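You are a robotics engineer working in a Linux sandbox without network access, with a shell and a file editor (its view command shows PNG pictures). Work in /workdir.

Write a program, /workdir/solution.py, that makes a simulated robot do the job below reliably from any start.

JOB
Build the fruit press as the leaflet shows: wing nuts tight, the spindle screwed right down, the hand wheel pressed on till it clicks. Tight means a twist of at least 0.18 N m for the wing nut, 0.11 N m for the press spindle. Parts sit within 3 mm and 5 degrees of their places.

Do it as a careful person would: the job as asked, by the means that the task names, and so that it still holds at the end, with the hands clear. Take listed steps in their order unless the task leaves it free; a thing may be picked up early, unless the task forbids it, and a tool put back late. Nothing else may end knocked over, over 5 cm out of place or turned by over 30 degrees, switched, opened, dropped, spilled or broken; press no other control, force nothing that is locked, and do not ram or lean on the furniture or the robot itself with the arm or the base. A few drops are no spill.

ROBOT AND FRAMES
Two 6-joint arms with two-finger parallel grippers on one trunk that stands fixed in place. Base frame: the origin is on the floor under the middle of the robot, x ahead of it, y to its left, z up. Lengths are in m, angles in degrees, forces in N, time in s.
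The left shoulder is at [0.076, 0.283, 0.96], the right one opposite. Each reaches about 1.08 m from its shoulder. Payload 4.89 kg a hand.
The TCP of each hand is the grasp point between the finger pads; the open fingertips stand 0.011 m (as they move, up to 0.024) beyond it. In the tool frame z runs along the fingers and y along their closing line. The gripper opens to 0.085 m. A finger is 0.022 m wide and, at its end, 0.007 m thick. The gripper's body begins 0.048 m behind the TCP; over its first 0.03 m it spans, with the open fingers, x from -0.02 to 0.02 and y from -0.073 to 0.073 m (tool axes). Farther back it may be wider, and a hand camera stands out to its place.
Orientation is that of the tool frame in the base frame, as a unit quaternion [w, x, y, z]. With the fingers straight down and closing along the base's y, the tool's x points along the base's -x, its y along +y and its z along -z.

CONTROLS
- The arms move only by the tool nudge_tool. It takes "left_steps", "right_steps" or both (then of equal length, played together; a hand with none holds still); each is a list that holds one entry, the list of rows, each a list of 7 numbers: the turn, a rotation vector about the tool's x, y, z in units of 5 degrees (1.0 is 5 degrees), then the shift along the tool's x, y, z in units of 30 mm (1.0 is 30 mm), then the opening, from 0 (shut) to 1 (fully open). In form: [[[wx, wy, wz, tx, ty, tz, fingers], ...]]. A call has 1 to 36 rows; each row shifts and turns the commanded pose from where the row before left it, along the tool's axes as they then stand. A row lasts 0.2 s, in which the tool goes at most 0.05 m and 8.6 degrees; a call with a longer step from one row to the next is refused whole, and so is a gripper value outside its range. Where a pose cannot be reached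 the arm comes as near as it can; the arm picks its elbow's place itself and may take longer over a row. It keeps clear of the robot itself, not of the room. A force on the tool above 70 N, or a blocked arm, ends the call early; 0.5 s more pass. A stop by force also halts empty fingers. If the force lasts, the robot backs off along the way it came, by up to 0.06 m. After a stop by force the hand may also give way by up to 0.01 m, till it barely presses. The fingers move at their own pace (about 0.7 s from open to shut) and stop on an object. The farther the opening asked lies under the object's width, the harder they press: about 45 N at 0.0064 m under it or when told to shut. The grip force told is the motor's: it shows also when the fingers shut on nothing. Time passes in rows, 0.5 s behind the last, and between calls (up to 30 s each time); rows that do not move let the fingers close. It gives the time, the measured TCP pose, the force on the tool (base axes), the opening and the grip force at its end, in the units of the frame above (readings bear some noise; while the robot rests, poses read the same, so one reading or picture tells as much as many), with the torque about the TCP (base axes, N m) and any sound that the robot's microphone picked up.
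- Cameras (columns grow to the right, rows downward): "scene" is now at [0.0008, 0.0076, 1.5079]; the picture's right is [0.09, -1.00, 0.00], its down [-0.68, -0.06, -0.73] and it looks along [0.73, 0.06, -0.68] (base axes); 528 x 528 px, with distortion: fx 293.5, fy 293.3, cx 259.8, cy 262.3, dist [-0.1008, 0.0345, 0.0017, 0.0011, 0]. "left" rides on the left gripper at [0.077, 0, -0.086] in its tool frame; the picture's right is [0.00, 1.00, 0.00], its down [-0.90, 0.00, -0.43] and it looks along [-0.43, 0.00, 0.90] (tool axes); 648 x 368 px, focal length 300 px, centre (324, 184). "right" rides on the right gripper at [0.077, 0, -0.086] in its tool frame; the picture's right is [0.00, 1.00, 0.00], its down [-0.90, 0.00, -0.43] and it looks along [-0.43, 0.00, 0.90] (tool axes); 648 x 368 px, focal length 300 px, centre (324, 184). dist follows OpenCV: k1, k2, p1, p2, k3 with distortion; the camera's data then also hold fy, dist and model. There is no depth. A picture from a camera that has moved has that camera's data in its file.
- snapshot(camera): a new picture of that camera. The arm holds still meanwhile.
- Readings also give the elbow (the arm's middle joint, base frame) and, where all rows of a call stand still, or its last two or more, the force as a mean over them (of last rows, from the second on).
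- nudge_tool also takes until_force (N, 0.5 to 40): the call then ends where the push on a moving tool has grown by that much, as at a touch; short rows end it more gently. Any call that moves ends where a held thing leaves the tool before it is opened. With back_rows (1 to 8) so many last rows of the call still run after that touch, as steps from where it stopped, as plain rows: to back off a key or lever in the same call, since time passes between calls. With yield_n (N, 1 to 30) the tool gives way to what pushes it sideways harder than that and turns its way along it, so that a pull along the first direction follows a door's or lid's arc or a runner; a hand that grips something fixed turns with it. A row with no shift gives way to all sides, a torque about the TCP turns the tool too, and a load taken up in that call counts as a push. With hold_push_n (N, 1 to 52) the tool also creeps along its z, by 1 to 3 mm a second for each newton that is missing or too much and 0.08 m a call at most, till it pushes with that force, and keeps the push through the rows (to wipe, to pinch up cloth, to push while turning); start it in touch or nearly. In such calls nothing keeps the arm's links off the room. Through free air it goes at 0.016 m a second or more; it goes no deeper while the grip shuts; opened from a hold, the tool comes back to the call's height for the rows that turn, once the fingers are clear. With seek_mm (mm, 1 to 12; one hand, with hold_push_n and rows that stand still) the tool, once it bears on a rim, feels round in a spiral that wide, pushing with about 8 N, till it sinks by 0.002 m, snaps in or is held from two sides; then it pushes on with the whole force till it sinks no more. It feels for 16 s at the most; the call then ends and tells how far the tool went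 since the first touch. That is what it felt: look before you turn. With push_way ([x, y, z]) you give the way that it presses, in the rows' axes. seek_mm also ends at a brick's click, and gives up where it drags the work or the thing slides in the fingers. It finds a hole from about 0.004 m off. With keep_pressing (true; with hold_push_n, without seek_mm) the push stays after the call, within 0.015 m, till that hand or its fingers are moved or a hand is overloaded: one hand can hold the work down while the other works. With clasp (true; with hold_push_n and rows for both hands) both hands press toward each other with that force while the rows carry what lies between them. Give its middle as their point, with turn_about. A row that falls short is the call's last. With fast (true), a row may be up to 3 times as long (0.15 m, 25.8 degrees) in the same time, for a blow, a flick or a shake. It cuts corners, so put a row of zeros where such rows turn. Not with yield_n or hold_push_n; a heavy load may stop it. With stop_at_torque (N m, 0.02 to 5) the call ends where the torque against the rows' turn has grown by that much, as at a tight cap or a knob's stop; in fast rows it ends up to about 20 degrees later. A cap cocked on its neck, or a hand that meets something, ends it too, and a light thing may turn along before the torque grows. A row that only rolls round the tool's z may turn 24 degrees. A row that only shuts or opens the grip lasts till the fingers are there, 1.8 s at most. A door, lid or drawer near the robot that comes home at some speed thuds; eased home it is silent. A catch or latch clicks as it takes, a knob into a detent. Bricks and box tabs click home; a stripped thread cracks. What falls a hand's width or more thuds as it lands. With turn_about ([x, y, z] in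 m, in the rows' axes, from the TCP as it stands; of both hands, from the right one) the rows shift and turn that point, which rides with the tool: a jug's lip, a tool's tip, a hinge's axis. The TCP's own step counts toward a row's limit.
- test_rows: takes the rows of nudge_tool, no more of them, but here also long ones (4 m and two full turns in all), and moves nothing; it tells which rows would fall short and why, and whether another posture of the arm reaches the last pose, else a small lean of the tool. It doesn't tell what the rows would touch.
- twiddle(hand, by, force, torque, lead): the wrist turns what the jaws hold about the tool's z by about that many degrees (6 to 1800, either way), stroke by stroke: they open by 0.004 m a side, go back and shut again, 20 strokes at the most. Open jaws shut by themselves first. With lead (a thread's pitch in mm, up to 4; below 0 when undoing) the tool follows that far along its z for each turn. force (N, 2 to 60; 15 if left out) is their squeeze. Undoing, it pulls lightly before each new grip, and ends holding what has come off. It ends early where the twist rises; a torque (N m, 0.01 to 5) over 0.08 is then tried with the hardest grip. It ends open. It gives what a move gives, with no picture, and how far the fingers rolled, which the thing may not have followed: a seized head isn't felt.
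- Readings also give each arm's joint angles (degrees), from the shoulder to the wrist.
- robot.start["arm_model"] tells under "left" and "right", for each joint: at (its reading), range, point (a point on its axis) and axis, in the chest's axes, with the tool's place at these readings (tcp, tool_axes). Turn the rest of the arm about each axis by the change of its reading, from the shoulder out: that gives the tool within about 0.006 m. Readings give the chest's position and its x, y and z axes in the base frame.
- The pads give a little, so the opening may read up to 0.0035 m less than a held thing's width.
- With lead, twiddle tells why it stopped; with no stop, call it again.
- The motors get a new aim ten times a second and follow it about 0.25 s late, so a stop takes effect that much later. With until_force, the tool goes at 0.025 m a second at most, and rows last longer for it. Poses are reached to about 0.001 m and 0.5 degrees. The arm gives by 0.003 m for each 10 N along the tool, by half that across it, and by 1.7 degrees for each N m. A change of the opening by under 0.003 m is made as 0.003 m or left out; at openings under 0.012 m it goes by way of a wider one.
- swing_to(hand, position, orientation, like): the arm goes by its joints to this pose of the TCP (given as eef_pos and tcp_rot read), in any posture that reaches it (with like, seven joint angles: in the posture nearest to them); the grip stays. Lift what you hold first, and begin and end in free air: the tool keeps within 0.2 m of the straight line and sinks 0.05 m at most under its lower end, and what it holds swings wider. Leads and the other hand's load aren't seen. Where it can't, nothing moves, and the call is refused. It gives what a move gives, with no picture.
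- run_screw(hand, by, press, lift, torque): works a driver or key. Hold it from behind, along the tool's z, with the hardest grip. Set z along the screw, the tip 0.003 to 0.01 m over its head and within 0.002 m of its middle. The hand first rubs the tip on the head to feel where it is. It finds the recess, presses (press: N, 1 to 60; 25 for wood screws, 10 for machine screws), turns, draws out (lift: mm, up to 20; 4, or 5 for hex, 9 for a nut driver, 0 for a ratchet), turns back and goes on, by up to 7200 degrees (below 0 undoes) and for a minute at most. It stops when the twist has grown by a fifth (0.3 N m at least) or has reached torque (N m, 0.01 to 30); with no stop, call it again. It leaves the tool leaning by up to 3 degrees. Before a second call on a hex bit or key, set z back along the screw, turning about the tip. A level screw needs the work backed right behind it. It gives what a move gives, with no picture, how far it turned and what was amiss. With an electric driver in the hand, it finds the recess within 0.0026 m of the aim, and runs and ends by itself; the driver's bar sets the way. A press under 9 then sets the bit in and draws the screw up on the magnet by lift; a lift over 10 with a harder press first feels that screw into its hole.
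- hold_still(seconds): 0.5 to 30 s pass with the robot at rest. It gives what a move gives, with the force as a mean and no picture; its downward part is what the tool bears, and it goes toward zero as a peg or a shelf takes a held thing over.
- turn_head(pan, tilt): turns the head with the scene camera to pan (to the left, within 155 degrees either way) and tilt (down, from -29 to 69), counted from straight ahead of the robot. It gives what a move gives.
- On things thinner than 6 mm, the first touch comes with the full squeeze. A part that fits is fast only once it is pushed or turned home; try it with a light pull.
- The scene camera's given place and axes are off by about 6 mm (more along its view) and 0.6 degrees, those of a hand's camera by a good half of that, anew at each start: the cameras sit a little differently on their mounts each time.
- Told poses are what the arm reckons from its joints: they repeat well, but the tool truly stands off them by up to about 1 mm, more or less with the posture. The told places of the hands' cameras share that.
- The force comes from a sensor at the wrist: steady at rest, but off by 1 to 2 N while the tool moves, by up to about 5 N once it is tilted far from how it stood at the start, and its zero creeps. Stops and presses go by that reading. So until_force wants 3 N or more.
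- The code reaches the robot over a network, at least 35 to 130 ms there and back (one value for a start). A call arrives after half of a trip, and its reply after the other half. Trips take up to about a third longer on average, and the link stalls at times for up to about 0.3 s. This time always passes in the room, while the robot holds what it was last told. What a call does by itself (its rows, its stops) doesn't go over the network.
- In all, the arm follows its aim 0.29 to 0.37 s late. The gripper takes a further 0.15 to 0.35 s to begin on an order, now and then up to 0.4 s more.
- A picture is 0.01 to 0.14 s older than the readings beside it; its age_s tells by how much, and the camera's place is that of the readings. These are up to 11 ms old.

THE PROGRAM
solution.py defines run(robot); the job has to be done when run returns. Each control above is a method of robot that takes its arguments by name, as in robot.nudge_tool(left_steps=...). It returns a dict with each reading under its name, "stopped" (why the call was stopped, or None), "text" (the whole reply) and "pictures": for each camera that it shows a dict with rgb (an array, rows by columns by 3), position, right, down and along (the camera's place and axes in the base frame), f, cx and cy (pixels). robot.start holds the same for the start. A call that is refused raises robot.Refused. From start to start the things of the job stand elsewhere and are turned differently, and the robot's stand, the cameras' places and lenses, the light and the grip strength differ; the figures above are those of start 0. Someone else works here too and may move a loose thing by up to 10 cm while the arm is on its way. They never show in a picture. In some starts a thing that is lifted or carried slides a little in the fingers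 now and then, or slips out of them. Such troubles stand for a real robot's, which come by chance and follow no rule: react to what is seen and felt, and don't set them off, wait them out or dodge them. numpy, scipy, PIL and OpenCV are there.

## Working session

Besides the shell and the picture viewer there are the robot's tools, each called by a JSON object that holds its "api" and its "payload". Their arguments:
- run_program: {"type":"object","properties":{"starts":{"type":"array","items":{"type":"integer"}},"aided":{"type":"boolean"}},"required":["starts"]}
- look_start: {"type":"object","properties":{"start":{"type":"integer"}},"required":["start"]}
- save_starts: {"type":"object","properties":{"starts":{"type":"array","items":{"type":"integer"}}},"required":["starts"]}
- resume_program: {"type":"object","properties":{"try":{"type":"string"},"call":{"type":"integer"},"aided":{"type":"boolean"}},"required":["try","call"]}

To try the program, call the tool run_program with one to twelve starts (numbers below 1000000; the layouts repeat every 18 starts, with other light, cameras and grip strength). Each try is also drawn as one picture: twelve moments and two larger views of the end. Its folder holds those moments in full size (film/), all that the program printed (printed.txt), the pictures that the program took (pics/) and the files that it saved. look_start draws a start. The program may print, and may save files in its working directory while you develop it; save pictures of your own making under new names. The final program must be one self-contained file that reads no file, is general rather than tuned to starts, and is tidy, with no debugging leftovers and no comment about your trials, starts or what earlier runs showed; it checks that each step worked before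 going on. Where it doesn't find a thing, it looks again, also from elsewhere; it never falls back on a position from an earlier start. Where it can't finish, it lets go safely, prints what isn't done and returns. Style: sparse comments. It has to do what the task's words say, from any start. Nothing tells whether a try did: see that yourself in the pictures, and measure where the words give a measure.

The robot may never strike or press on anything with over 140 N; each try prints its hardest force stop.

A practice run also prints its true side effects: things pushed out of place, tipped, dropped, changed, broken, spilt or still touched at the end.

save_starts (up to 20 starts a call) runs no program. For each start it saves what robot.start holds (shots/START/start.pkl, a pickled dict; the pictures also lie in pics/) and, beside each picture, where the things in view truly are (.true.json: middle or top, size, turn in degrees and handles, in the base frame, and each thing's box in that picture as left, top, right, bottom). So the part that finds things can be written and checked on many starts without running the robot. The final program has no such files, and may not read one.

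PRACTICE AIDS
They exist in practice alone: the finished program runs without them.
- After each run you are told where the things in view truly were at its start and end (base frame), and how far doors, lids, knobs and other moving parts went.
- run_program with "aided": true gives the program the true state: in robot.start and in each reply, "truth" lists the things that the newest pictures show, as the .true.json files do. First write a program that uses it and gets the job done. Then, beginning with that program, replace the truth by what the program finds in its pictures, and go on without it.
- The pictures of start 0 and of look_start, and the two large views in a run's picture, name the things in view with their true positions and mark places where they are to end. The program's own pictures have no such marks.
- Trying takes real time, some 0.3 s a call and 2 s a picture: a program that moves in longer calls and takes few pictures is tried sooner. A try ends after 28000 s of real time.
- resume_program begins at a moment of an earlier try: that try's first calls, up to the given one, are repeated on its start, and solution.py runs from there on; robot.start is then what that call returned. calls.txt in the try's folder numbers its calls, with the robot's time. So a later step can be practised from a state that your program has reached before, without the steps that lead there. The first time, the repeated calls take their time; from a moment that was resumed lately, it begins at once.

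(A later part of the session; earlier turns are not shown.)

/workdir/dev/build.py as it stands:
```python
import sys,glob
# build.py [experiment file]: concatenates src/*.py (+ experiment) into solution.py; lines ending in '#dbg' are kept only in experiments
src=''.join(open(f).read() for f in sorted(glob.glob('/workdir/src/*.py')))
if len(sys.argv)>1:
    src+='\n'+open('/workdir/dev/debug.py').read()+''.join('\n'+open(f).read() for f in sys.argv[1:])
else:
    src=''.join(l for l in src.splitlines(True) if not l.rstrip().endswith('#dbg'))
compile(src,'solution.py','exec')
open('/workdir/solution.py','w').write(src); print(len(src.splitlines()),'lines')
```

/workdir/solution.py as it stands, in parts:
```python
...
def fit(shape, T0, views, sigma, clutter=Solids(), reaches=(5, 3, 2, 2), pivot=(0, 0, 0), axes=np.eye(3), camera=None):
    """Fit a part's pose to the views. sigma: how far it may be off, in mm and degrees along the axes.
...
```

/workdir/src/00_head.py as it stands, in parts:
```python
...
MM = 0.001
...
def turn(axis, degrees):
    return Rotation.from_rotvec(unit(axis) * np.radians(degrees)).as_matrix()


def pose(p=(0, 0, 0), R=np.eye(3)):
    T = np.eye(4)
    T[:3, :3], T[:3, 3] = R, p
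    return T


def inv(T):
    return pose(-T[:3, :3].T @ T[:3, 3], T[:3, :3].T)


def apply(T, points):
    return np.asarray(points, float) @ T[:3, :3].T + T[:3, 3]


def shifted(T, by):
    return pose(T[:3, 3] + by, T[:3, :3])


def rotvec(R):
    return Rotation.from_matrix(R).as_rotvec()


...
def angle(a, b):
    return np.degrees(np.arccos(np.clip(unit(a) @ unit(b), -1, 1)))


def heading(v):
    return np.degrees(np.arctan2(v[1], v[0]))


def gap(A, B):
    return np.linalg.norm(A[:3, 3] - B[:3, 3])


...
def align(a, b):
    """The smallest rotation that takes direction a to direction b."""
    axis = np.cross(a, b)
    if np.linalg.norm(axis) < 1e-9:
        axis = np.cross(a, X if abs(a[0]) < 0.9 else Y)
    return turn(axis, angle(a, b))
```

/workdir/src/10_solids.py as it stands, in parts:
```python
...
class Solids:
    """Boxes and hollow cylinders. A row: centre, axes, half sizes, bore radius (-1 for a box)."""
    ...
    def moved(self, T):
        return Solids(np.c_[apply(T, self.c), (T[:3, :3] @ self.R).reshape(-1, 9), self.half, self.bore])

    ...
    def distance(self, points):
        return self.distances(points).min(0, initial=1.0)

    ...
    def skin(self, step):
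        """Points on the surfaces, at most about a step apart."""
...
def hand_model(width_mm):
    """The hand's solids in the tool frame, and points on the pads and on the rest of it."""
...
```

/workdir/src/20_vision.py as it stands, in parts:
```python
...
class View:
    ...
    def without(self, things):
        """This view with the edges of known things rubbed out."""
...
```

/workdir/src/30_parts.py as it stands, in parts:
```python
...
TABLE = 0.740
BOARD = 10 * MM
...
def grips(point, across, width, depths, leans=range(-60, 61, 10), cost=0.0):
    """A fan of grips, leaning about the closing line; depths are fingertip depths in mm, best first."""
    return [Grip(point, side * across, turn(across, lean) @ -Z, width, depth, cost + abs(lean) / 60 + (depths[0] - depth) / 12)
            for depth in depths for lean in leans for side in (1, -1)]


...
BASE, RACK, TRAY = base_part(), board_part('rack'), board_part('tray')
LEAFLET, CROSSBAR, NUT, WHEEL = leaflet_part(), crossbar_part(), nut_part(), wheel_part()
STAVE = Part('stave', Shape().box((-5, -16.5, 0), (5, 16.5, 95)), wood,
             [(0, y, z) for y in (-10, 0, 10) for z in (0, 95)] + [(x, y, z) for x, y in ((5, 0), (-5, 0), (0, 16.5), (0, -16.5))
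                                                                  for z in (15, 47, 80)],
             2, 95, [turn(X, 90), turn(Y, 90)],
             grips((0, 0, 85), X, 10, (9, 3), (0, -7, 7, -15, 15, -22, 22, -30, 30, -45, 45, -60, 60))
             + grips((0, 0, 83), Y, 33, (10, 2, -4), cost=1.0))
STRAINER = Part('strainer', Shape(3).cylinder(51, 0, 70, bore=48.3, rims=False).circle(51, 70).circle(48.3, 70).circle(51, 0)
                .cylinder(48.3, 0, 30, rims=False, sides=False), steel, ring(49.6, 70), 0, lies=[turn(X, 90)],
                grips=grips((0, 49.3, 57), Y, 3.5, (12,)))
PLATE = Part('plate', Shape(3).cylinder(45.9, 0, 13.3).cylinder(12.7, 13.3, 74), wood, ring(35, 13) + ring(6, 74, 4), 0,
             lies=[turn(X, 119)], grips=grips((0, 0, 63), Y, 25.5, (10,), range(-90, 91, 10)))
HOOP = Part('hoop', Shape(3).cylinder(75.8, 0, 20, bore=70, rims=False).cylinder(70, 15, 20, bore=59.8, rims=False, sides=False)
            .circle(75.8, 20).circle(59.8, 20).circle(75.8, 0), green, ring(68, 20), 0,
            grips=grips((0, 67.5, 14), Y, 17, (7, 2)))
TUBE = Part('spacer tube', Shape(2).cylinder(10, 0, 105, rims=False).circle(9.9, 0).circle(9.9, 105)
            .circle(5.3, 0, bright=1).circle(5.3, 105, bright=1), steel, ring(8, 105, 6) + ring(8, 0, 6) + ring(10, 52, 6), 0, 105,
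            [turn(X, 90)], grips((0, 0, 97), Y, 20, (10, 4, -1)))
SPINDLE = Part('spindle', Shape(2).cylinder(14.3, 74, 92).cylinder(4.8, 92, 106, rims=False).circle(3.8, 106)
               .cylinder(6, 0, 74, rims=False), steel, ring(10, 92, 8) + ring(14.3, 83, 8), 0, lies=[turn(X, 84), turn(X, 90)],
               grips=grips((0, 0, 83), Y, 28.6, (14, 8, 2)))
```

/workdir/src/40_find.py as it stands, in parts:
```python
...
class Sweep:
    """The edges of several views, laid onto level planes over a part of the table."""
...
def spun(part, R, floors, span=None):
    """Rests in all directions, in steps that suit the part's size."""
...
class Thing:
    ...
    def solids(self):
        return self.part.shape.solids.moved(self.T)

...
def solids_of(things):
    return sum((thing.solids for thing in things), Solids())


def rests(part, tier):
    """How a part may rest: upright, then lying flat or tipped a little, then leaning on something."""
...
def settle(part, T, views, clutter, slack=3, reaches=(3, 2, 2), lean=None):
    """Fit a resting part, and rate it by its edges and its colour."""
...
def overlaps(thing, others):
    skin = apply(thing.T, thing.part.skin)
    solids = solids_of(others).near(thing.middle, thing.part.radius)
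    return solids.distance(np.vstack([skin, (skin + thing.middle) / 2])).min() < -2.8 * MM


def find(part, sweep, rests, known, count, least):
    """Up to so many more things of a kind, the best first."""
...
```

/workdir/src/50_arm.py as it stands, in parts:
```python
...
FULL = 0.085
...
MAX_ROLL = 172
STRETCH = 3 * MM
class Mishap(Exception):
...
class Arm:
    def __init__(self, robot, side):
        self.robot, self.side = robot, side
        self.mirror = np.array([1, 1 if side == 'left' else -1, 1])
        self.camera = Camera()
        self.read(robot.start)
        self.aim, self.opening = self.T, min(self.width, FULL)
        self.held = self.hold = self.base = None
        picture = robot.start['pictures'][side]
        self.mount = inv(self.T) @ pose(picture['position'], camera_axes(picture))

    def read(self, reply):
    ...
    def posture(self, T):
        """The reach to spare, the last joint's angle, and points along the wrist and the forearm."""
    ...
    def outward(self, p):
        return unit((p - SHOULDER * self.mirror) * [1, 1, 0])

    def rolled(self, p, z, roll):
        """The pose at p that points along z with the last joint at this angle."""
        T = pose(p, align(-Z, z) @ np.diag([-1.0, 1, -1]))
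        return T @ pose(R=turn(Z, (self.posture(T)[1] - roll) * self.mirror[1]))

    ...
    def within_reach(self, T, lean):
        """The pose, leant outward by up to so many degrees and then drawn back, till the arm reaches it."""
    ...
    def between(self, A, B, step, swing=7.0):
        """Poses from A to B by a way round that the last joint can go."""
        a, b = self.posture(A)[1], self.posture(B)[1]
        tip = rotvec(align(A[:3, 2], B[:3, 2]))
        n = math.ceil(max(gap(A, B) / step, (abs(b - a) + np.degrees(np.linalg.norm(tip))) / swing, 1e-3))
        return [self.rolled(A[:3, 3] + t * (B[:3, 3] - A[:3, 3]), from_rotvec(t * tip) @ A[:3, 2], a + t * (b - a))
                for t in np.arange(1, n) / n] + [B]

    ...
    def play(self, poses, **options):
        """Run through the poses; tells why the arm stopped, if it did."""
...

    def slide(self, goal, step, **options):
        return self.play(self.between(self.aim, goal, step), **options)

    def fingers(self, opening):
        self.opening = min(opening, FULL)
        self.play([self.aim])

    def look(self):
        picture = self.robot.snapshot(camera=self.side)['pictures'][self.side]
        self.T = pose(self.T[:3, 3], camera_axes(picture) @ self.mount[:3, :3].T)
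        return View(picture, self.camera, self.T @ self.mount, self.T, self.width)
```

View /workdir/tmp/a.png

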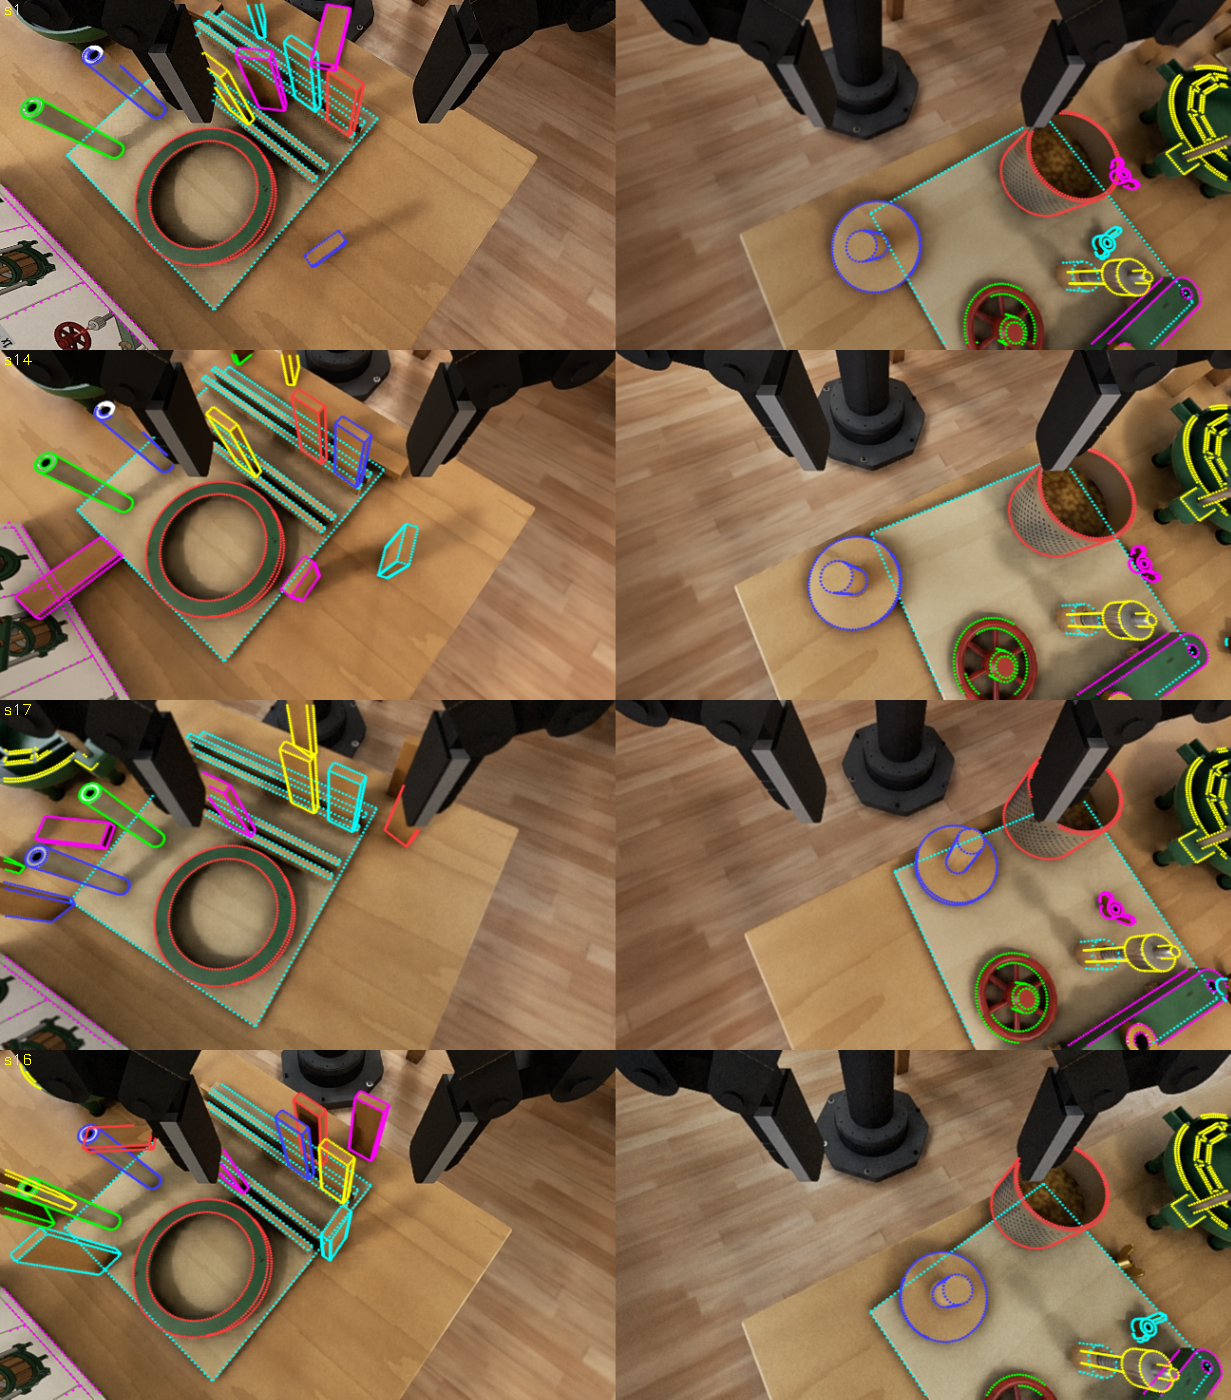

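```bash
cd /workdir; cat > src/60_cell.py <<'E'


# ---------------------------------------------------------------- moving about and looking

SURE, HINT = 0.47, 0.31
ARM_RADIUS = 0.055
COUNTS = {RACK: 1, TRAY: 1, LEAFLET: 1, HOOP: 1, CROSSBAR: 1, STRAINER: 1, PLATE: 1, WHEEL: 1, TUBE: 2, SPINDLE: 1,
          STAVE: 10, NUT: 2}
LEFT_SIDE = (RACK, LEAFLET, HOOP, TUBE, STAVE)


def slab(top):
    return Solids([[1.1, 0, top - 0.1, *np.eye(3).ravel(), 0.6, 1.2, 0.1, -1]])


def backed(T, by):
    return shifted(T, -by * T[:3, 2])


def upright(degrees):
    return pose(R=turn(Z, degrees))


class Cell:
    """The two arms and what is known of the table."""

    def __init__(self, robot):
        self.arms = self.left, self.right = Arm(robot, 'left'), Arm(robot, 'right')
        self.things, self.base, self.busy = [], None, None
        self.unseen = 0.2

    def clutter(self, *without):
        return solids_of(thing for thing in self.things if thing not in without)

    def loose(self, part):
        return [thing for thing in self.things if thing.part is part and not thing.built]

    def missing(self, part):
        return COUNTS[part] - sum(thing is not None and thing.part is part
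                                  for thing in self.things + [arm.held for arm in self.arms])

    def room(self, arm, T, clutter, enough):
        """The free room round the arm, its hand and its load at a pose."""
        _, pads, rest = hand_model(round(arm.width / MM))
        points = [pads, rest] + ([apply(arm.hold, arm.held.part.skin)] if arm.held else [])
        return min(clutter.room(apply(T, np.vstack(points)), enough),
                   clutter.room(arm.posture(T)[2], enough + ARM_RADIUS) - ARM_RADIUS)

    def lowest(self, arm, T):
        return self.room(arm, T, slab(TABLE), 1.0)

    def routes(self, arm, goal):
        """Ways to the goal as three legs: up, over and down."""
        luck = np.random.default_rng(0)
        for k in range(60):
            height = self.unseen + (0.02 + 0.025 * k if k < 9 else luck.uniform(0.02, 0.22))
            ends = [shifted(T, Z * max(0, height - self.lowest(arm, T))) for T in (arm.aim, goal)]
            if k >= 9:
                ends = [shifted(T, luck.normal(0, 0.03, 3) * [1, 1, 0]) for T in ends]
            stops = [arm.aim, *ends, goal]
            lean = 30 if k < 9 else luck.choice([0, 15, 30, 45])
            yield [[arm.within_reach(T, lean) for T in arm.between(A, B, 0.02)] for A, B in zip(stops, stops[1:])]

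    def travel(self, arm, goal):
        if self.busy not in (None, arm):
            self.park(self.busy)
        self.busy = arm
        known = self.clutter() + slab(TABLE)
        everything = known + slab(TABLE + self.unseen)
        start, end = (self.room(arm, T, known, 12 * MM) - 1.5 * MM for T in (arm.aim, goal))
        for up, over, down in self.routes(arm, goal):
            if all(self.room(arm, T, clutter, 12 * MM) >= need for leg, clutter, need in
                   ((over, everything, 11 * MM), (up, known, start), (down, known, end)) for T in leg):
                break
        else:
            raise Mishap('no free way for the arm')
        poses = [T for leg in (up, over, down) if len(leg) > 1 or not np.allclose(leg[0], arm.aim) for T in leg + leg[-1:]]
        arm.go(poses[:-1])

    def park(self, arm):
        self.travel(arm, arm.rolled(np.array([0.5, 0.5, 1.08]) * arm.mirror, -Z, 0))
        self.busy = None

    def viewpoint(self, arm, point, roll, distance, lean):
        ray = turn(Y, -19) @ Z
        clutter = self.clutter() + slab(TABLE + self.unseen)
        for more, farther in sorted(itertools.product(range(0, 61, 4), range(0, 300, 15)), key=lambda k: 5 * k[0] + k[1]):
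            z = turn(np.cross(arm.outward(point), Z), min(lean + more, 62)) @ -Z
            T = pose(point)
            for _ in range(3):
                T = arm.rolled(T[:3, 3], z, roll)
                T[:3, 3] = point - T[:3, :3] @ (arm.mount[:3, 3] + ray * (distance + farther * MM))
            if arm.posture(T)[0] > 8 * MM and self.room(arm, T, clutter, 15 * MM) >= 15 * MM:
                return T
        return None

    def view(self, arm, point, roll, distance=0.27, lean=0):
        """A list with a picture of the point, or an empty one where the arm can't get one."""
        T = self.viewpoint(arm, np.array(point), roll, distance, lean)
        if T is None:
            return []
        self.travel(arm, T)
        return [arm.look()]

    def views_round(self, arm, point, rolls, distance=0.24):
        rolls = sorted(rolls, reverse=arm.posture(arm.aim)[1] > 0)
        return [view for roll in rolls for view in self.view(arm, point, roll, distance)]

    def nearest(self, point):
        return self.left if point[1] > -0.06 else self.right

    def move_base(self, T):
        shift = T @ inv(self.base.T)
        for thing in self.things:
            if thing.built:
                thing.T = shift @ thing.T

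    def find_base(self):
        views = []
        for arm, x, ys in ((self.left, 0.8, (0.25, 0.1, -0.05)), (self.left, 0.95, (0.0, 0.2, 0.4)), (self.right, 0.8, (-0.1, -0.3))):
            views += [view for y in ys for view in self.view(arm, (x, y, TABLE), 0, 0.4)]
            sweep = Sweep(views, (0.55, -0.45), (1.1, 0.5), 1.5 * MM)
            for thing in find(BASE, sweep, spun(BASE, np.eye(3), [TABLE], (-90, 90)), [], 1, 0.25):
                log('base', show(thing.T), thing.score)  #dbg
                return thing
        raise Mishap('the base was not found')

    def calibrate(self, arm):
        """Fit the camera's mounting to pictures of the base from all sides."""
        middle = apply(self.base.T, 0.06 * Z)
        views = [view for roll, distance, lean in ((-10, 0.2, 0), (-85, 0.32, 25), (-160, 0.2, 10), (160, 0.3, 0), (80, 0.2, 20))
                 for view in self.view(arm, middle, roll, distance, lean)]
        found = fit(BASE.shape, shifted(self.base.T, Z * (TABLE - self.base.T[2, 3])), views, (6, 6, 0.1, 0.02, 0.02, 2),
                    reaches=(10, 8, 5, 3, 2, 2, 2), camera=arm.camera)
        log('calib', arm.side, show(found.T), f'{found.score:.2f}', diff(np.eye(4), arm.camera.fix))  #dbg
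        if found.score < 0.35:
            raise Mishap('the base was not seen clearly')
        arm.base = found.T
        self.move_base(found.T)
        return views

    def area(self, arm):
        return np.sort([self.base.T[:3, 3] + np.array(corner) * arm.mirror
                        for corner in ((-0.27, -0.1, 0), (0.42, 0.62, 0))], axis=0)

    def scan(self, arm, rolls):
        """Pictures of the arm's side of the table."""
        places = [(0.13, 0.07), (0.13, 0.27), (0.08, 0.45), (-0.11, 0.45), (-0.11, 0.27), (-0.11, 0.08)]
        return [view for k, roll in enumerate(rolls) for x, y in places[::(-1) ** k]
                for view in self.view(arm, self.base.T[:3, 3] + np.array([x, y, 0.05]) * arm.mirror, roll, 0.28)]

    def confirm(self, thing):
        """Take a closer look at something that was seen faintly."""
        views = self.views_round(self.nearest(thing.middle), thing.middle, (-160, -70, 20, 110), 0.18)
        fits = [settle(thing.part, thing.T, views, self.clutter(), *how) for how in ((), (5, (8, 6, 4, 3, 2, 2), 15))]
        thing = fits[fits[1].score > fits[0].score + 0.04]
        log('  confirm', thing.part.name, show(thing.T), f'{thing.score:.2f}')  #dbg
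        return thing if thing.score > SURE - 0.03 and not overlaps(thing, self.things) else None

    def detect(self, parts, views, area, tiers, doubt=True):
        """Add the missing things of these kinds that the views show."""
        sweep = None
        for tier, part in itertools.product(tiers, parts):
            if not self.missing(part) or tier and not part.grips:
                continue
            if sweep is None or doubt:
                sweep = Sweep([view.without(self.things) for view in views] if doubt else views, *area)
            ways = rests(part, tier) if part.grips else spun(part, np.eye(3), [TABLE], (-25, 25))
            for thing in find(part, sweep, ways, self.things, self.missing(part) + doubt, HINT if doubt or not part.grips else SURE):
                log('  found', tier, part.name, show(thing.T), f'{thing.score:.2f}')  #dbg
                if self.missing(part) and part.grips and (thing.score < SURE or tier):
                    thing = self.confirm(thing)
                if thing and self.missing(part):
                    self.things.append(thing)

    def survey(self):
        self.base = self.find_base()
        self.base.built = True
        self.things.append(self.base)
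        for arm in (self.right, self.left):
            views = self.calibrate(arm) + self.scan(arm, (140, -10))
            parts = [part for part in COUNTS if (part in LEFT_SIDE) == (arm is self.left)]
            self.unseen, unseen = 0.12, self.unseen
            self.detect(parts, views, self.area(arm), [0], False)
            self.detect(parts, views, self.area(arm), [0, 1])
            self.unseen = unseen
        self.unseen = 0.12

    def search(self, part, near=None):
        """Look for missing things of a kind: round a place first, then all over the table."""
        before = self.missing(part)
        if near is not None:
            near = np.r_[max(near[0], self.base.T[0, 3] - 0.15), near[1], TABLE + 0.04]
            views = self.views_round(self.nearest(near), near, (-150, -90, -30, 30, 90, 150), 0.3)
            self.detect([part], views, (near - 0.2, near + 0.2), range(3))
        for rolls, arm in itertools.product(((70, -90), (170, 10, -140)), self.arms[::1 if part in LEFT_SIDE else -1]):
            if self.missing(part) < before or near is not None and self.loose(part):
                return
            self.detect([part], self.scan(arm, rolls), self.area(arm), range(3))
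E
cat > src/65_handle.py <<'E'


# ---------------------------------------------------------------- taking and placing

HOVER = 45 * MM


class Moved(Mishap):
    pass


class Plan:
    def __init__(self, cost, arm, thing, grip, source, target):
        self.cost, self.arm, self.thing, self.grip, self.source, self.target = cost, arm, thing, grip, source, target


class Handler(Cell):
    def finger_room(self, arm, T, width, others, own):
        """The least room round the pads and, less a margin, round the rest of the arm."""
        _, pads, rest = hand_model(round(min(width, FULL) / MM))
        room = others.room(apply(T, pads), 6 * MM)
        if room > 0:
            room = min(room, (others + own).room(apply(T, rest), 9 * MM) - 3 * MM,
                       others.room(arm.posture(T)[2], 0.08) - ARM_RADIUS - 8 * MM)
        return room

    def best_pose(self, arm, part, grip, poses, others, rise, limit):
        """Among the part's poses, the cheapest at which the arm can hold it so and raise it; and the cost."""
        ranked = []
        for P in poses:
            T = P @ grip.T
            if T[2, 2] < -0.4 and arm.reaches(T):
                spare, roll, _ = arm.posture(shifted(T, rise * Z))
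                if spare >= STRETCH and abs(roll) < MAX_ROLL - 6:
                    ranked.append((0.4 * max(0, 1 - spare / 0.025) + 0.2 * (roll / 170) ** 2 + 0.6 * (1 + T[2, 2]), P))
        best = (limit, None)
        for cost, P in sorted(ranked, key=lambda entry: entry[0]):
            if cost < best[0]:
                T, own = P @ grip.T, part.shape.solids.moved(P)
                room = self.finger_room(arm, T, grip.width + 9 * MM, others, own)
                if room > 0.8 * MM:
                    room = min(room, self.finger_room(arm, T, grip.width, others, own))
                cost += 1.2 * (1 - room / (6 * MM)) ** 2
                if room > 0.8 * MM and cost < best[0]:
                    best = (cost, P)
        return best

    def plan(self, thing, targets, entry=0.0, grips=None, arms=None, limit=9.0, fits=None):
        """The best arm and grip to bring a thing to one of the target poses."""
        part, best = thing.part, None
        others = self.clutter(thing) + slab(TABLE)
        sources = [thing.T @ S for S in part.alike]
        targets = [T @ S for T in targets for S in part.alike]
        for grip, arm in itertools.product(grips or part.grips, arms or self.arms):
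            cost = grip.cost + 0.3 * (arm is not self.busy)
            if cost < limit:
                first, source = self.best_pose(arm, part, grip, sources, others, 0.0, limit - cost)
                if source is not None:
                    usable = [T for T in targets if fits is None or fits(arm, T @ grip.T)]
                    second, target = self.best_pose(arm, part, grip, usable, others, entry + 8 * MM, limit - cost - first)
                    if target is not None:
                        limit = cost + first + second
                        best = Plan(limit, arm, thing, grip, source, target)
        return best

    def spots(self, thing):
        """Free places on the table between the boards, where the thing can stand."""
        base, found = self.base.T, []
        others = solids_of(t for t in self.things if t is not thing and t.part not in (RACK, TRAY))
        width = np.linalg.norm(thing.part.skin[:, :2], axis=1).max()
        boards = [t for t in self.things if t.part in (RACK, TRAY)]
        front = min([board.T[0, 3] - 0.14 for board in boards] + [base[0, 3] - 0.14])
        for x, y in itertools.product(np.arange(front + width, base[0, 3] + 0.16, 0.02), np.arange(-0.36, 0.43, 0.02)):
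            p = np.array([x, base[1, 3] + y, TABLE])
            edges = [np.max(np.abs(apply(inv(board.T), p)[:2]) - [0.14, 0.135]) for board in boards]
            p[2] += BOARD * (min(edges, default=1) < 0)
            free = others.distance(np.array([p + 0.015 * Z, p + 0.05 * Z])).min()
            rails = self.clutter(thing).distance(np.array([p + 0.018 * Z]))[0]
            if min(np.abs(edges), default=1) > width + 6 * MM and free > width + 0.015 and (rails > 0.017 or p[2] == TABLE):
                found.append((0.5 * np.linalg.norm(p[:2] - thing.middle[:2]) - 3 * min(free - width, 0.05), p))
        return [p for _, p in sorted(found, key=lambda entry: entry[0])]

    def plan_staging(self, thing, targets, **demands):
        """A move that sets the thing upright at a place from which it can be brought to a target."""
        part, best, tried = thing.part, None, 0
        onward = [(grip, arm) for grip, arm in itertools.product(demands.get('grips') or part.grips, demands.get('arms') or self.arms)]
        self.things.remove(thing)
        try:
            for p in self.spots(thing):
                poses = [pose(p, turn(Z, a)) for a in np.arange(0, 360 / part.turns, 30)] if part.turns else [pose(p)]
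                move = self.plan(thing, poses)
                then = move and self.plan(Thing(part, move.target), targets, **demands)
                if then:
                    move.cost += then.cost
                    best, tried = move if best is None or move.cost < best.cost else best, tried + 1
                    if tried == 4:
                        break
        finally:
            self.things.append(thing)
        return best

    def refit(self, thing, views, slack):
        found = settle(thing.part, thing.T, views, self.clutter(thing), slack, (2.5 * slack + 1, 4, 3, 2, 2), 1)
        log('  refit', thing.part.name, f'{found.score:.2f}', diff(thing.T, found.T))  #dbg
        if found.score < 0.3:
            self.things.remove(thing)
            raise Moved(f'the {thing.part.name} is not where it was')
        thing.T = found.T

    def take(self, plan):
        arm, thing, grip = plan.arm, plan.thing, plan.grip
        thing.T = plan.source
        others = self.clutter(thing) + slab(TABLE)
        opening = next((grip.width + slack * MM for slack in (24, 18, 13)
                        if self.finger_room(arm, thing.T @ grip.T, grip.width + slack * MM, others, thing.solids) > 4 * MM), grip.width + 9 * MM)
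        self.travel(arm, arm.within_reach(backed(thing.T @ grip.T, 0.11), 25))
        arm.fingers(opening)
        views = [arm.look()]
        self.refit(thing, views, 3)
        arm.go(arm.between(arm.aim, arm.within_reach(backed(thing.T @ grip.T, HOVER), 10), 0.015))
        views.append(arm.look())
        self.refit(thing, views[1:], 1.5)
        goal = thing.T @ grip.T
        if arm.play([arm.within_reach(T, 10) for T in arm.between(backed(goal, HOVER), goal, 4 * MM)], until_force=5):
            raise Mishap(f'the fingers met something on their way to the {thing.part.name}')
        arm.fingers(0)
        log('  shut', f'{arm.width * 1000:.1f}', arm.force, diff(goal, arm.T))  #dbg
        if not -4.5 * MM < arm.width - grip.width < 2.5 * MM:
            raise Mishap(f'the {thing.part.name} was not gripped')
        self.things.remove(thing)
        arm.held, arm.grip = thing, grip
        arm.hold = self.centred(inv(arm.T) @ thing.T, grip)
        if arm.play([arm.within_reach(T, 10) for T in arm.between(arm.aim, shifted(arm.aim, 0.04 * Z), 5 * MM)], until_force=25):
            raise Mishap(f'the {thing.part.name} did not come free')
        log('  lifted', f'{arm.width * 1000:.1f}', arm.force, arm.torque)  #dbg

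    @staticmethod
    def centred(hold, grip):
        """The part's pose in the tool once the pads have squared it up."""
        point = apply(hold, grip.point)
        R = align(hold[:3, :3] @ grip.T[:3, 1], Y) @ hold[:3, :3]
        return pose(point * [1, 0, 1] - R @ grip.point, R)

    def check_hold(self, arm, view):
        """Fit the held part's pose in the fingers."""
        part, grip, clutter = arm.held.part, arm.grip, self.clutter()

        def attempt(T, sigma, reaches):
            return fit(part.shape, T, [view], sigma, clutter, reaches, grip.point, view.tool[:3, :3])

        T = view.tool @ arm.hold
        found = attempt(T, (0.5, 0.3, 0.5, 0.3, 0.7, 0.5), (4, 3, 2, 2))
        about = apply(T, grip.point)
        slid = [attempt(pose(about + view.tool[:3, 2] * down * MM, turn(view.tool[:3, 1], a)) @ shifted(T, -about),
                        (2, 0.3, 3, 0.3, 4, 0.5), (10, 7, 4, 3, 2, 2))
                for down, a in itertools.product((0, 4, 9), (0, -6, 6, -14, 14))]
        slid = max(slid, key=lambda f: f.score)
        log('  hold', f'{found.score:.2f} {slid.score:.2f} n{found.count}', diff(arm.hold, inv(view.tool) @ found.T), diff(arm.hold, inv(view.tool) @ slid.T))  #dbg
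        found = slid if slid.score > found.score + 0.1 else found
        if found.score < 0.25:
            raise Mishap(f'the {part.name} does not sit well in the fingers')
        arm.hold = inv(view.tool) @ found.T

    def check_base(self, arm, view):
        clutter = self.clutter(self.base) + arm.held.part.shape.solids.moved(view.tool @ arm.hold) if arm.held else self.clutter(self.base)
        found = fit(BASE.shape, arm.base, [view], (1, 1, 0.1, 0.03, 0.03, 0.3), clutter, (5, 3, 2, 2))
        log('  base', f'{found.score:.2f} n{found.count}', diff(arm.base, found.T))  #dbg
        if found.score < 0.25:
            raise Moved('the base is not where it was')
        arm.base = found.T
        self.move_base(found.T)

    def bring(self, arm, P, tip=(0, 0, 0)):
        """Move the held part to a pose, so that above all the given point of it gets there."""
        if arm.play(arm.between(arm.aim, P @ inv(arm.hold), 3 * MM, 2), until_force=6):
            return False
        for _ in range(2):
            off = (apply(P, tip) - apply(arm.T @ arm.hold, tip)) * [1, 1, 0]
            if np.abs(off).max() > 0.55 * MM:
                arm.go([shifted(arm.aim, off)])
        log('  bring', ((apply(P, tip) - apply(arm.T @ arm.hold, tip)) * 1000).round(2), diff(arm.T @ arm.hold, P))  #dbg
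        return True

    def line_up(self, arm, seat, entry, tip=(0, 0, 0)):
        """Hold the part just above where it starts to enter its seat, which is given in the base's frame."""
        high = arm.within_reach(shifted(arm.base @ seat, (entry + 0.025) * Z) @ inv(arm.hold), 12)
        self.travel(arm, high)
        for above in (7 * MM, 3 * MM):
            view = arm.look()
            self.check_hold(arm, view)
            self.check_base(arm, view)
            if not self.bring(arm, shifted(arm.base @ seat, (entry + above) * Z), tip):
                raise Mishap(f'the {arm.held.part.name} met something above its place')

    def sink(self, arm, by, force, step=1.0):
        """Go down till something pushes back."""
        stopped = arm.slide(shifted(arm.aim, -by * Z), step * MM, until_force=force)
        log('  sink', f'{by * 1000:.0f}', stopped, arm.force, arm.torque, 'z', ((arm.T @ arm.hold)[2, 3] - TABLE) * 1000)  #dbg
        return stopped

    def release(self, arm, built=False):
        thing, opening = arm.held, arm.grip.width + 9 * MM
        thing.T, thing.built = arm.T @ arm.hold, built
        arm.held = None
        arm.fingers(opening)
        self.things.append(thing)
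        arm.go([arm.within_reach(T, 10) for T in arm.between(arm.aim, backed(arm.aim, HOVER), 7 * MM)])
        return thing

    def set_down(self, arm, P):
        self.travel(arm, arm.within_reach(shifted(P, 0.03 * Z) @ inv(arm.hold), 10))
        self.check_hold(arm, arm.look())
        if not self.bring(arm, shifted(P, 6 * MM * Z)) or not self.sink(arm, 14 * MM, 3):
            log('  set_down odd')  #dbg
        thing = self.release(arm)
        thing.T = pose([*thing.T[:2, 3], P[2, 3]] if P[2, 2] > 0 else np.r_[thing.T[:2, 3], P[2, 3]],
                       align(thing.T[:3, 2], P[:3, 2]) @ thing.T[:3, :3])
        return thing

    def fetch(self, part, targets, **demands):
        """Take a thing of this kind so that it can go to one of the targets, regripping it if need be."""
        for _ in range(4):
            if not self.loose(part):
                self.search(part)
            things = sorted(self.loose(part), key=lambda thing: (abs(thing.T[2, 2]) < 0.9, gap(thing.T, targets[0])))
            if not things:
                raise Mishap(f'no {part.name} was found')
            plan = None
            for thing in things:
                plan = self.plan(thing, targets, limit=plan.cost - 0.1 if plan else 9.0, **demands) or plan
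            staging = None
            if plan is None or plan.cost > 2.5:
                staging = next(filter(None, (self.plan_staging(thing, targets, **demands) for thing in things)), None)
            if plan and not (staging and staging.cost + 0.5 < plan.cost):
                staging = None
            elif staging is None:
                raise Mishap(f'no way to grip the {part.name} was found')
            move = staging or plan
            log('plan', part.name, 'stage' * bool(staging), move.arm.side, f'{move.cost:.2f} w{move.grip.width * 1000:.0f}', show(move.source @ move.grip.T), '->', show(move.target @ move.grip.T))  #dbg
            try:
                self.take(move)
            except Moved:
                self.search(part, move.thing.middle)
                continue
            if not staging:
                return plan
            self.set_down(move.arm, move.target)
        raise Mishap(f'the {part.name} could not be taken')
E
python3 - <<'E'
p='/workdir/src/50_arm.py'; s=open(p).read()
s=s.replace('''    def slide(self''','''    def go(self, poses):
        stopped = self.play(poses)
        if stopped:
            raise Mishap(f'the arm stopped: {stopped}')

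    def slide(self''')
s=s.replace("self.held = self.hold = self.base = None","self.held = self.hold = self.grip = self.base = None")
open(p,'w').write(s)
E
cat > dev/debug.py <<'E'
import time as _time, pickle as _pickle, traceback as _tb
np.set_printoptions(precision=2, suppress=True, linewidth=170)
_now=[0,0]
def log(*a):
    with open('log.txt','a') as f: print(f'{_now[0]:.0f} #{_now[1]}',*a,file=f)
def show(T): return f'[{T[0,3]*1000:.1f} {T[1,3]*1000:.1f} {T[2,3]*1000:.1f}] y{heading(T[:3,0]):.1f} t{min(angle(T[:3,2],Z),angle(T[:3,2],-Z)):.1f}'
def diff(A,B): return f'{((B[:3,3]-A[:3,3])*1000).round(2)} {np.degrees(rotvec(B[:3,:3]@A[:3,:3].T)).round(2)}'
class Counted:
    def __init__(s,r): s._r=r; s.start=r.start; s.Refused=r.Refused
    def __getattr__(s,k):
        f=getattr(s._r,k)
        def g(**kw):
            _now[1]+=1; r=f(**kw); _now[0]=r.get('time',_now[0]); return r
        return g
_PARTS={p.name:p for p in list(COUNTS)+[BASE]}
def checkpoint(cell,tag):
    d=dict(call=_now[1],busy=cell.busy and cell.busy.side,things=[(t.part.name,t.T,t.built,t.score) for t in cell.things],
           arms=[dict(fix=a.camera.fix,mount=a.mount,aim=a.aim,opening=a.opening,base=a.base,hold=a.hold,held=a.held and a.held.part.name,
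                      grip=a.held and a.held.part.grips.index(a.grip)) for a in cell.arms])
    _pickle.dump(d,open(f'state_{tag}.pkl','wb')); log('checkpoint',tag)
def restore(cls,robot,d):
    pic=dict(position=np.zeros(3),right=X,down=Y,along=Z)
    robot.start=dict(robot.start,pictures=dict(left=pic,right=pic))
    cell=cls(robot); cell.unseen=0.12; _now[1]=d['call']
    for n,T,b,s in d['things']:
        t=Thing(_PARTS[n],T,s); t.built=b; cell.things.append(t)
        if n=='base': cell.base=t
    for a,e in zip(cell.arms,d['arms']):
        a.camera.fix=e['fix']; a.mount=e['mount']; a.aim=e['aim']; a.opening=e['opening']; a.base=e['base']; a.hold=e['hold']
        if e['held']: a.held=Thing(_PARTS[e['held']],a.T@a.hold); a.grip=a.held.part.grips[e['grip']]
        if a.side==d['busy']: cell.busy=a
    return cell
def guarded(f):
    def run(robot):
        t=_time.process_time()
        try: f(Counted(robot))
        except Exception as e:
            log(_tb.format_exc()); print('EXC',repr(e)[:200])
        log('cpu',_time.process_time()-t)
    return run
E
cat > tmp/x1.py <<'E'
@guarded
def run(robot):
    c=Handler(robot); c.survey(); log({p.name:c.missing(p) for p in COUNTS if c.missing(p)}); checkpoint(c,'survey')
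    seat=pose([0,0,0.040])
    plan=c.fetch(STRAINER,[c.base.T@seat],entry=0.02); a=plan.arm
    seat=inv(c.base.T)@plan.target
    c.line_up(a,seat,0.0185); c.sink(a,0.045,4); c.release(a,True); a.look(); checkpoint(c,'strainer')
    seat=pose(R=turn(Z,72))@pose([0.062,0,0.04])
    plan=c.fetch(STAVE,[c.base.T@seat],entry=0.02); a=plan.arm
    seat=inv(c.base.T)@plan.target
    c.line_up(a,seat,0.0185); c.sink(a,0.045,4); c.release(a,True); a.look()
E
python3 dev/build.py tmp/x1.py
```

```text
1407 lines
```

{"api": "run_program", "payload": {"starts": [2], "aided": true}}

```text
start 2: the program ran to its end; ended at 207 s after 86 calls; force stops 0; side effects: none; picture: runs/008_start2/film.png
truly, at the start (base frame, m): press base middle [0.825, 0.16, 0.834], turned -88.0 degrees; oak stave middle [0.755, 0.582, 0.797], turned -88.0 degrees; oak stave middle [0.757, 0.529, 0.797], turned -88.0 degrees; oak stave middle [0.792, 0.514, 0.797], turned -93.0 degrees; oak stave middle [0.733, 0.395, 0.797], turned -111.0 degrees; oak stave middle [0.802, 0.355, 0.797], turned 56.0 degrees; oak stave middle [0.827, 0.63, 0.787], turned -19.0 degrees; oak stave middle [0.769, 0.666, 0.787], turned 114.0 degrees; oak stave middle [0.824, 0.479, 0.797], turned -88.0 degrees; oak stave middle [0.984, 0.284, 0.745], turned 17.0 degrees; oak stave middle [0.672, 0.165, 0.787], turned 79.0 degrees; pulp strainer middle [0.759, -0.096, 0.785], turned -95.0 degrees; top hoop middle [0.92, 0.528, 0.76], turned -88.0 degrees; pressing plate middle [0.706, -0.334, 0.782], turned 77.0 degrees; crossbar middle [0.937, -0.183, 0.776], turned -95.0 degrees; spacer tube middle [0.893, 0.392, 0.802], turned -88.0 degrees
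truly, at the end (base frame, m): press base middle [0.825, 0.16, 0.834], turned -88.0 degrees; oak stave middle [0.755, 0.582, 0.797], turned -88.0 degrees; oak stave middle [0.757, 0.529, 0.797], turned -88.0 degrees; oak stave middle [0.792, 0.514, 0.797], turned -93.0 degrees; oak stave middle [0.733, 0.395, 0.797], turned -111.0 degrees; oak stave middle [0.802, 0.355, 0.797], turned 56.0 degrees; oak stave middle [0.827, 0.63, 0.787], turned -19.0 degrees; oak stave middle [0.769, 0.666, 0.787], turned 114.0 degrees; oak stave middle [0.824, 0.479, 0.797], turned -88.0 degrees; oak stave middle [0.984, 0.284, 0.745], turned 17.0 degrees; oak stave middle [0.672, 0.165, 0.787], turned 79.0 degrees; pulp strainer middle [0.759, -0.096, 0.785], turned -95.0 degrees; top hoop middle [0.92, 0.528, 0.76], turned -88.0 degrees; pressing plate middle [0.706, -0.334, 0.782], turned 77.0 degrees; crossbar middle [0.937, -0.183, 0.776], turned -95.0 degrees; spacer tube middle [0.893, 0.392, 0.802], turned -88.0 degrees
EXC TypeError('list indices must be integers or slices, not numpy.bool')
```

```bash
cd /workdir; cut -c1-150 runs/008_start2/log.txt | grep -v "found 0 stave"| head -50; ls runs/008_start2
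```

```text
10 #6 base [841.0 159.8 742.3] y2.0 t0.2 0.6711758398555249
46 #18 calib right [837.8 161.3 740.0] y1.5 t0.2 0.84 [-1.46 -4.06 -5.92] [-0.09 -0.33 -0.3 ]
90 #42   found 0 tray [827.7 -172.4 738.8] y-5.3 t0.2 0.55
90 #42   found 0 crossbar [936.9 -182.5 762.0] y174.6 t0.3 0.70
90 #42   found 0 strainer [759.7 -95.7 749.8] y0.0 t0.2 0.61
90 #42   found 0 plate [706.4 -328.7 745.8] y-0.0 t8.0 0.62
90 #42   found 0 hand wheel [855.4 -250.3 750.2] y0.0 t0.1 0.59
90 #42   found 0 spindle [865.6 -156.4 750.3] y-0.0 t0.9 0.57
90 #42   found 0 wing nut [848.9 -73.7 749.6] y84.4 t1.0 0.55
90 #42   found 0 wing nut [893.3 -78.3 749.0] y83.6 t1.0 0.53
137 #54 calib left [837.6 161.3 740.0] y1.5 t0.2 0.79 [ 0.48 -5.04  1.77] [-0.06  0.06  0.27]
147 #59    resync left [ 1.92 -0.25 -0.15] [-0.01 -0.07 -0.3 ] None [ 0.1  0.2 -0.8]
182 #78   found 0 rack [864.1 481.2 739.8] y2.3 t0.0 0.59
182 #78   found 0 leaflet [1085.9 487.8 741.1] y11.7 t0.8 0.53
182 #78   found 0 hoop [920.0 528.8 749.7] y-0.0 t0.3 0.69
182 #78   found 0 spacer tube [962.9 395.2 749.9] y-0.0 t0.1 0.63
182 #78   found 0 spacer tube [892.9 392.6 749.8] y0.0 t0.2 0.56
206 #86 Traceback (most recent call last):
  File "solution.py", line 1391, in run
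    try: f(Counted(robot))
         ~^^^^^^^^^^^^^^^^
  File "solution.py", line 1399, in run
    c=Handler(robot); c.survey(); log({p.name:c.missing(p) for p in COUNTS if c.missing(p)}); checkpoint(c,'survey')
                      ~~~~~~~~^^
  File "solution.py", line 1092, in survey
    self.detect(parts, views, self.area(arm), [0, 1])
    ~~~~~~~~~~~^^^^^^^^^^^^^^^^^^^^^^^^^^^^^^^^^^^^^^
  File "solution.py", line 1079, in detect
    thing = self.confirm(thing)
  File "solution.py", line 1063, in confirm
    thing = fits[fits[1].score > fits[0].score + 0.04]
            ~~~~^^^^^^^^^^^^^^^^^^^^^^^^^^^^^^^^^^^^^^
TypeError: list indices must be integers or slices, not numpy.bool

206 #86 cpu 20.118523286
calls.txt
film
film.png
log.txt
pics
printed.txt
solution.py
```

```bash
cd /workdir; python3 - <<'E'
p='/workdir/src/60_cell.py'; s=open(p).read()
s=s.replace("        thing = fits[fits[1].score > fits[0].score + 0.04]\n","        thing = fits[1] if fits[1].score > fits[0].score + 0.04 else fits[0]\n")
s=s.replace("found = fit(BASE.shape, shifted(self.base.T, Z * (TABLE - self.base.T[2, 3])), views,","level = pose([*self.base.T[:2, 3], TABLE], turn(Z, heading(self.base.T[:3, 0])))\n        found = fit(BASE.shape, level, views,")
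s=s.replace('''def upright(degrees):
    return pose(R=turn(Z, degrees))


''','')
open(p,'w').write(s)
E
python3 dev/build.py tmp/x1.py
```

```text
1404 lines
```

{"api": "run_program", "payload": {"starts": [2], "aided": true}}

```text
start 2: the program ran to its end; ended at 347 s after 155 calls; force stops 0; side effects: none; picture: runs/009_start2/film.png
truly, at the start (base frame, m): press base middle [0.825, 0.16, 0.834], turned -88.0 degrees; oak stave middle [0.755, 0.582, 0.797], turned -88.0 degrees; oak stave middle [0.757, 0.529, 0.797], turned -88.0 degrees; oak stave middle [0.792, 0.514, 0.797], turned -93.0 degrees; oak stave middle [0.733, 0.395, 0.797], turned -111.0 degrees; oak stave middle [0.802, 0.355, 0.797], turned 56.0 degrees; oak stave middle [0.827, 0.63, 0.787], turned -19.0 degrees; oak stave middle [0.769, 0.666, 0.787], turned 114.0 degrees; oak stave middle [0.824, 0.479, 0.797], turned -88.0 degrees; oak stave middle [0.984, 0.284, 0.745], turned 17.0 degrees; oak stave middle [0.672, 0.165, 0.787], turned 79.0 degrees; pulp strainer middle [0.759, -0.096, 0.785], turned -95.0 degrees; top hoop middle [0.92, 0.528, 0.76], turned -88.0 degrees; pressing plate middle [0.706, -0.334, 0.782], turned 77.0 degrees; crossbar middle [0.937, -0.183, 0.776], turned -95.0 degrees; spacer tube middle [0.893, 0.392, 0.802], turned -88.0 degrees
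truly, at the end (base frame, m): press base middle [0.825, 0.16, 0.834], turned -88.0 degrees; oak stave middle [0.733, 0.395, 0.797], turned -111.0 degrees; oak stave middle [0.855, 0.22, 0.826], turned -16.0 degrees; oak stave middle [0.824, 0.479, 0.797], turned -88.0 degrees; oak stave middle [0.984, 0.284, 0.745], turned 17.0 degrees; oak stave middle [0.672, 0.165, 0.787], turned 79.0 degrees; pulp strainer middle [0.838, 0.161, 0.813], turned -93.0 degrees; top hoop middle [0.92, 0.528, 0.76], turned -88.0 degrees; pressing plate middle [0.706, -0.334, 0.782], turned 77.0 degrees; crossbar middle [0.937, -0.183, 0.776], turned -95.0 degrees; spacer tube middle [0.893, 0.392, 0.802], turned -88.0 degrees; spacer tube middle [0.963, 0.395, 0.802], turned -88.0 degrees; wing nut middle [0.849, -0.074, 0.76], turned -95.0 degrees; wing nut middle [0.893, -0.078, 0.76], turned -95.0 degrees; press spindle middle [0.864, -0.156, 0.803], turned -95.0 degrees; hand wheel middle [0.855, -0.251, 0.764], turned -95.0 degrees
```

```bash
cd /workdir; cut -c1-190 runs/009_start2/log.txt | grep -v "found 0"| head -60
```

```text
10 #6 base [841.1 159.8 742.3] y2.0 t0.2 0.6730410349740279
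46 #18 calib right [837.9 161.2 740.0] y1.8 t0.0 0.84 [-1.72 -3.95 -5.9 ] [-0.08 -0.27 -0.62]
137 #54 calib left [837.8 161.2 739.9] y1.8 t0.0 0.78 [-0.17 -4.99  1.84] [-0.03  0.2  -0.01]
146 #59    resync left [ 1.66 -0.37  0.01] [-0.13 -0.05 -0.05] None [-0.4 -0.5 -0.2]
193 #79    resync left [-1.54  1.22 -1.  ] [-0.11 -0.12  0.1 ] None [-0.3 -0.2 -0.2]
206 #86   confirm stave [672.6 165.5 740.7] y168.8 t0.6 0.46
212 #87    resync left [ 2.38 -1.11  1.69] [ 0.37  0.35 -0.36] None [-0.4  0.2 -0.7]
225 #94   confirm stave [769.0 666.2 740.1] y25.2 t0.2 0.44
239 #102   confirm stave [754.3 582.4 750.2] y3.1 t0.4 0.52
254 #110   confirm stave [827.1 630.3 740.7] y69.8 t0.4 0.44
254 #110   found 1 stave [998.3 239.2 744.1] y164.0 t89.6 0.49
263 #111    resync left [-0.83  0.06  1.87] [-0.03 -0.34  0.11] None [-0.4  0.6 -0.4]
275 #118   confirm stave [998.4 239.0 745.4] y-33.8 t89.4 0.56
275 #118 {'stave': 2}
275 #118 checkpoint survey
275 #118 plan strainer  left 0.00 w4 [734.6 -138.3 819.3] y150.0 t0.2 -> [814.5 117.7 849.2] y151.8 t0.0
282 #119    resync left [-0.06  0.65  2.27] [-0.18 -0.01 -0.13] None [ 0.2  0.6 -0.4]
283 #121   refit strainer 0.77 [ 0.07  0.19 -0.25] [0.19 0.04 0.02]
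285 #123   refit strainer 0.70 [-0.07 -0.18  0.21] [ 0.14 -0.11 -0.01]
290 #125   shut 3.7 [0.2 0.3 0.2] [-0.33  0.42  0.09] [-0.12  0.2  -0.15]
292 #126   lifted 3.7 [-0.5 -0.3 -4.2] [-0.05 -0.01 -0.01]
299 #128   hold 0.61 0.61 n226 [ 0.22 -0.15 -0.22] [ 0.02 -0.09 -0.15] [ 0.23 -0.21 -0.27] [ 0.05 -0.09 -0.02]
299 #128   base 0.68 n530 [-0.1  -0.11  0.11] [0.01 0.   0.05]
302 #129    resync left [-1.37  0.05 -0.89] [-0.07  0.04  0.12] None [ 0.   0.1 -3. ]
303 #130   bring [ 0.21 -0.01  0.86] [ 0.21 -0.01  0.86] [ 0.07 -0.04 -0.12]
303 #131   hold 0.65 0.65 n226 [ 0.43 -0.07 -0.05] [-0.08  0.27 -0.08] [ 0.46 -0.07 -0.06] [-0.08  0.29 -0.01]
303 #131   base 0.67 n503 [-0.06  0.11  0.11] [ 0.01  0.   -0.08]
304 #132   bring [0.25 0.27 0.01] [0.25 0.27 0.01] [-0.   -0.27  0.19]
310 #133    resync left [ 0.63 -0.2  11.51] [-0.02  0.16 -0.19] stopped in row 28 (left hand): the force on the tool changed by as much as was asked; the commanded pose now lies on the row's
310 #133   sink 45 stopped in row 28 (left hand): the force on the tool changed by as much as was asked; the commanded pose now lies on the row's line, as far along as the tool got [-0.2  0.
314 #136 checkpoint strainer
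314 #136 plan stave  left 0.02 w10 [801.6 354.9 851.0] y-124.0 t0.8 -> [854.9 220.7 880.6] y163.8 t0.0
320 #139   refit stave 0.68 [0.64 0.16 0.06] [-0.06 -0.1   0.46]
322 #141   refit stave 0.68 [ 0.02 -0.64 -0.03] [ 0.12 -0.06 -0.27]
327 #143   shut 9.9 [-0.2 -0.5 -0.4] [-1.1   0.42  0.07] [ 0.06 -0.11 -0.11]
329 #144   lifted 9.9 [-0.2  0.2 -1.5] [-0.01 -0.03 -0.02]
336 #146   hold 0.58 0.68 n108 [ 0.07 -0.3   0.11] [0.05 0.06 0.05] [-0.37 -0.33  2.49] [ 0.02  1.77 -0.09]
336 #146   base 0.72 n642 [ 0.58 -0.2  -0.05] [0.02 0.01 0.12]
339 #148   bring [0.16 0.1  1.16] [0.16 0.1  1.16] [-0.18  0.14 -0.16]
339 #149   hold 0.65 0.65 n106 [-0.35  0.39  0.06] [-0.31 -0.14  0.18] [-0.74  0.36  0.78] [-0.28  0.02  0.14]
339 #149   base 0.70 n618 [-0.34 -0.06  0.02] [0.01 0.01 0.02]
341 #151   bring [ 0.06 -0.14  1.24] [ 0.06 -0.14  1.24] [-0.43  0.37  0.02]
344 #152    resync left [ 0.43  0.6  26.86] [-0.02 -0.3  -0.14] stopped in row 11 (left hand): the force on the tool changed by as much as was asked; the commanded pose now lies on the row's
344 #152   sink 45 stopped in row 11 (left hand): the force on the tool changed by as much as was asked; the commanded pose now lies on the row's line, as far along as the tool got [ 0.   0.
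347 #154    resync left [-1.54 -0.57 -0.27] [0. 0. 0.] None [-0.3  0.  -1.1]
347 #155 cpu 25.240687773999998
```

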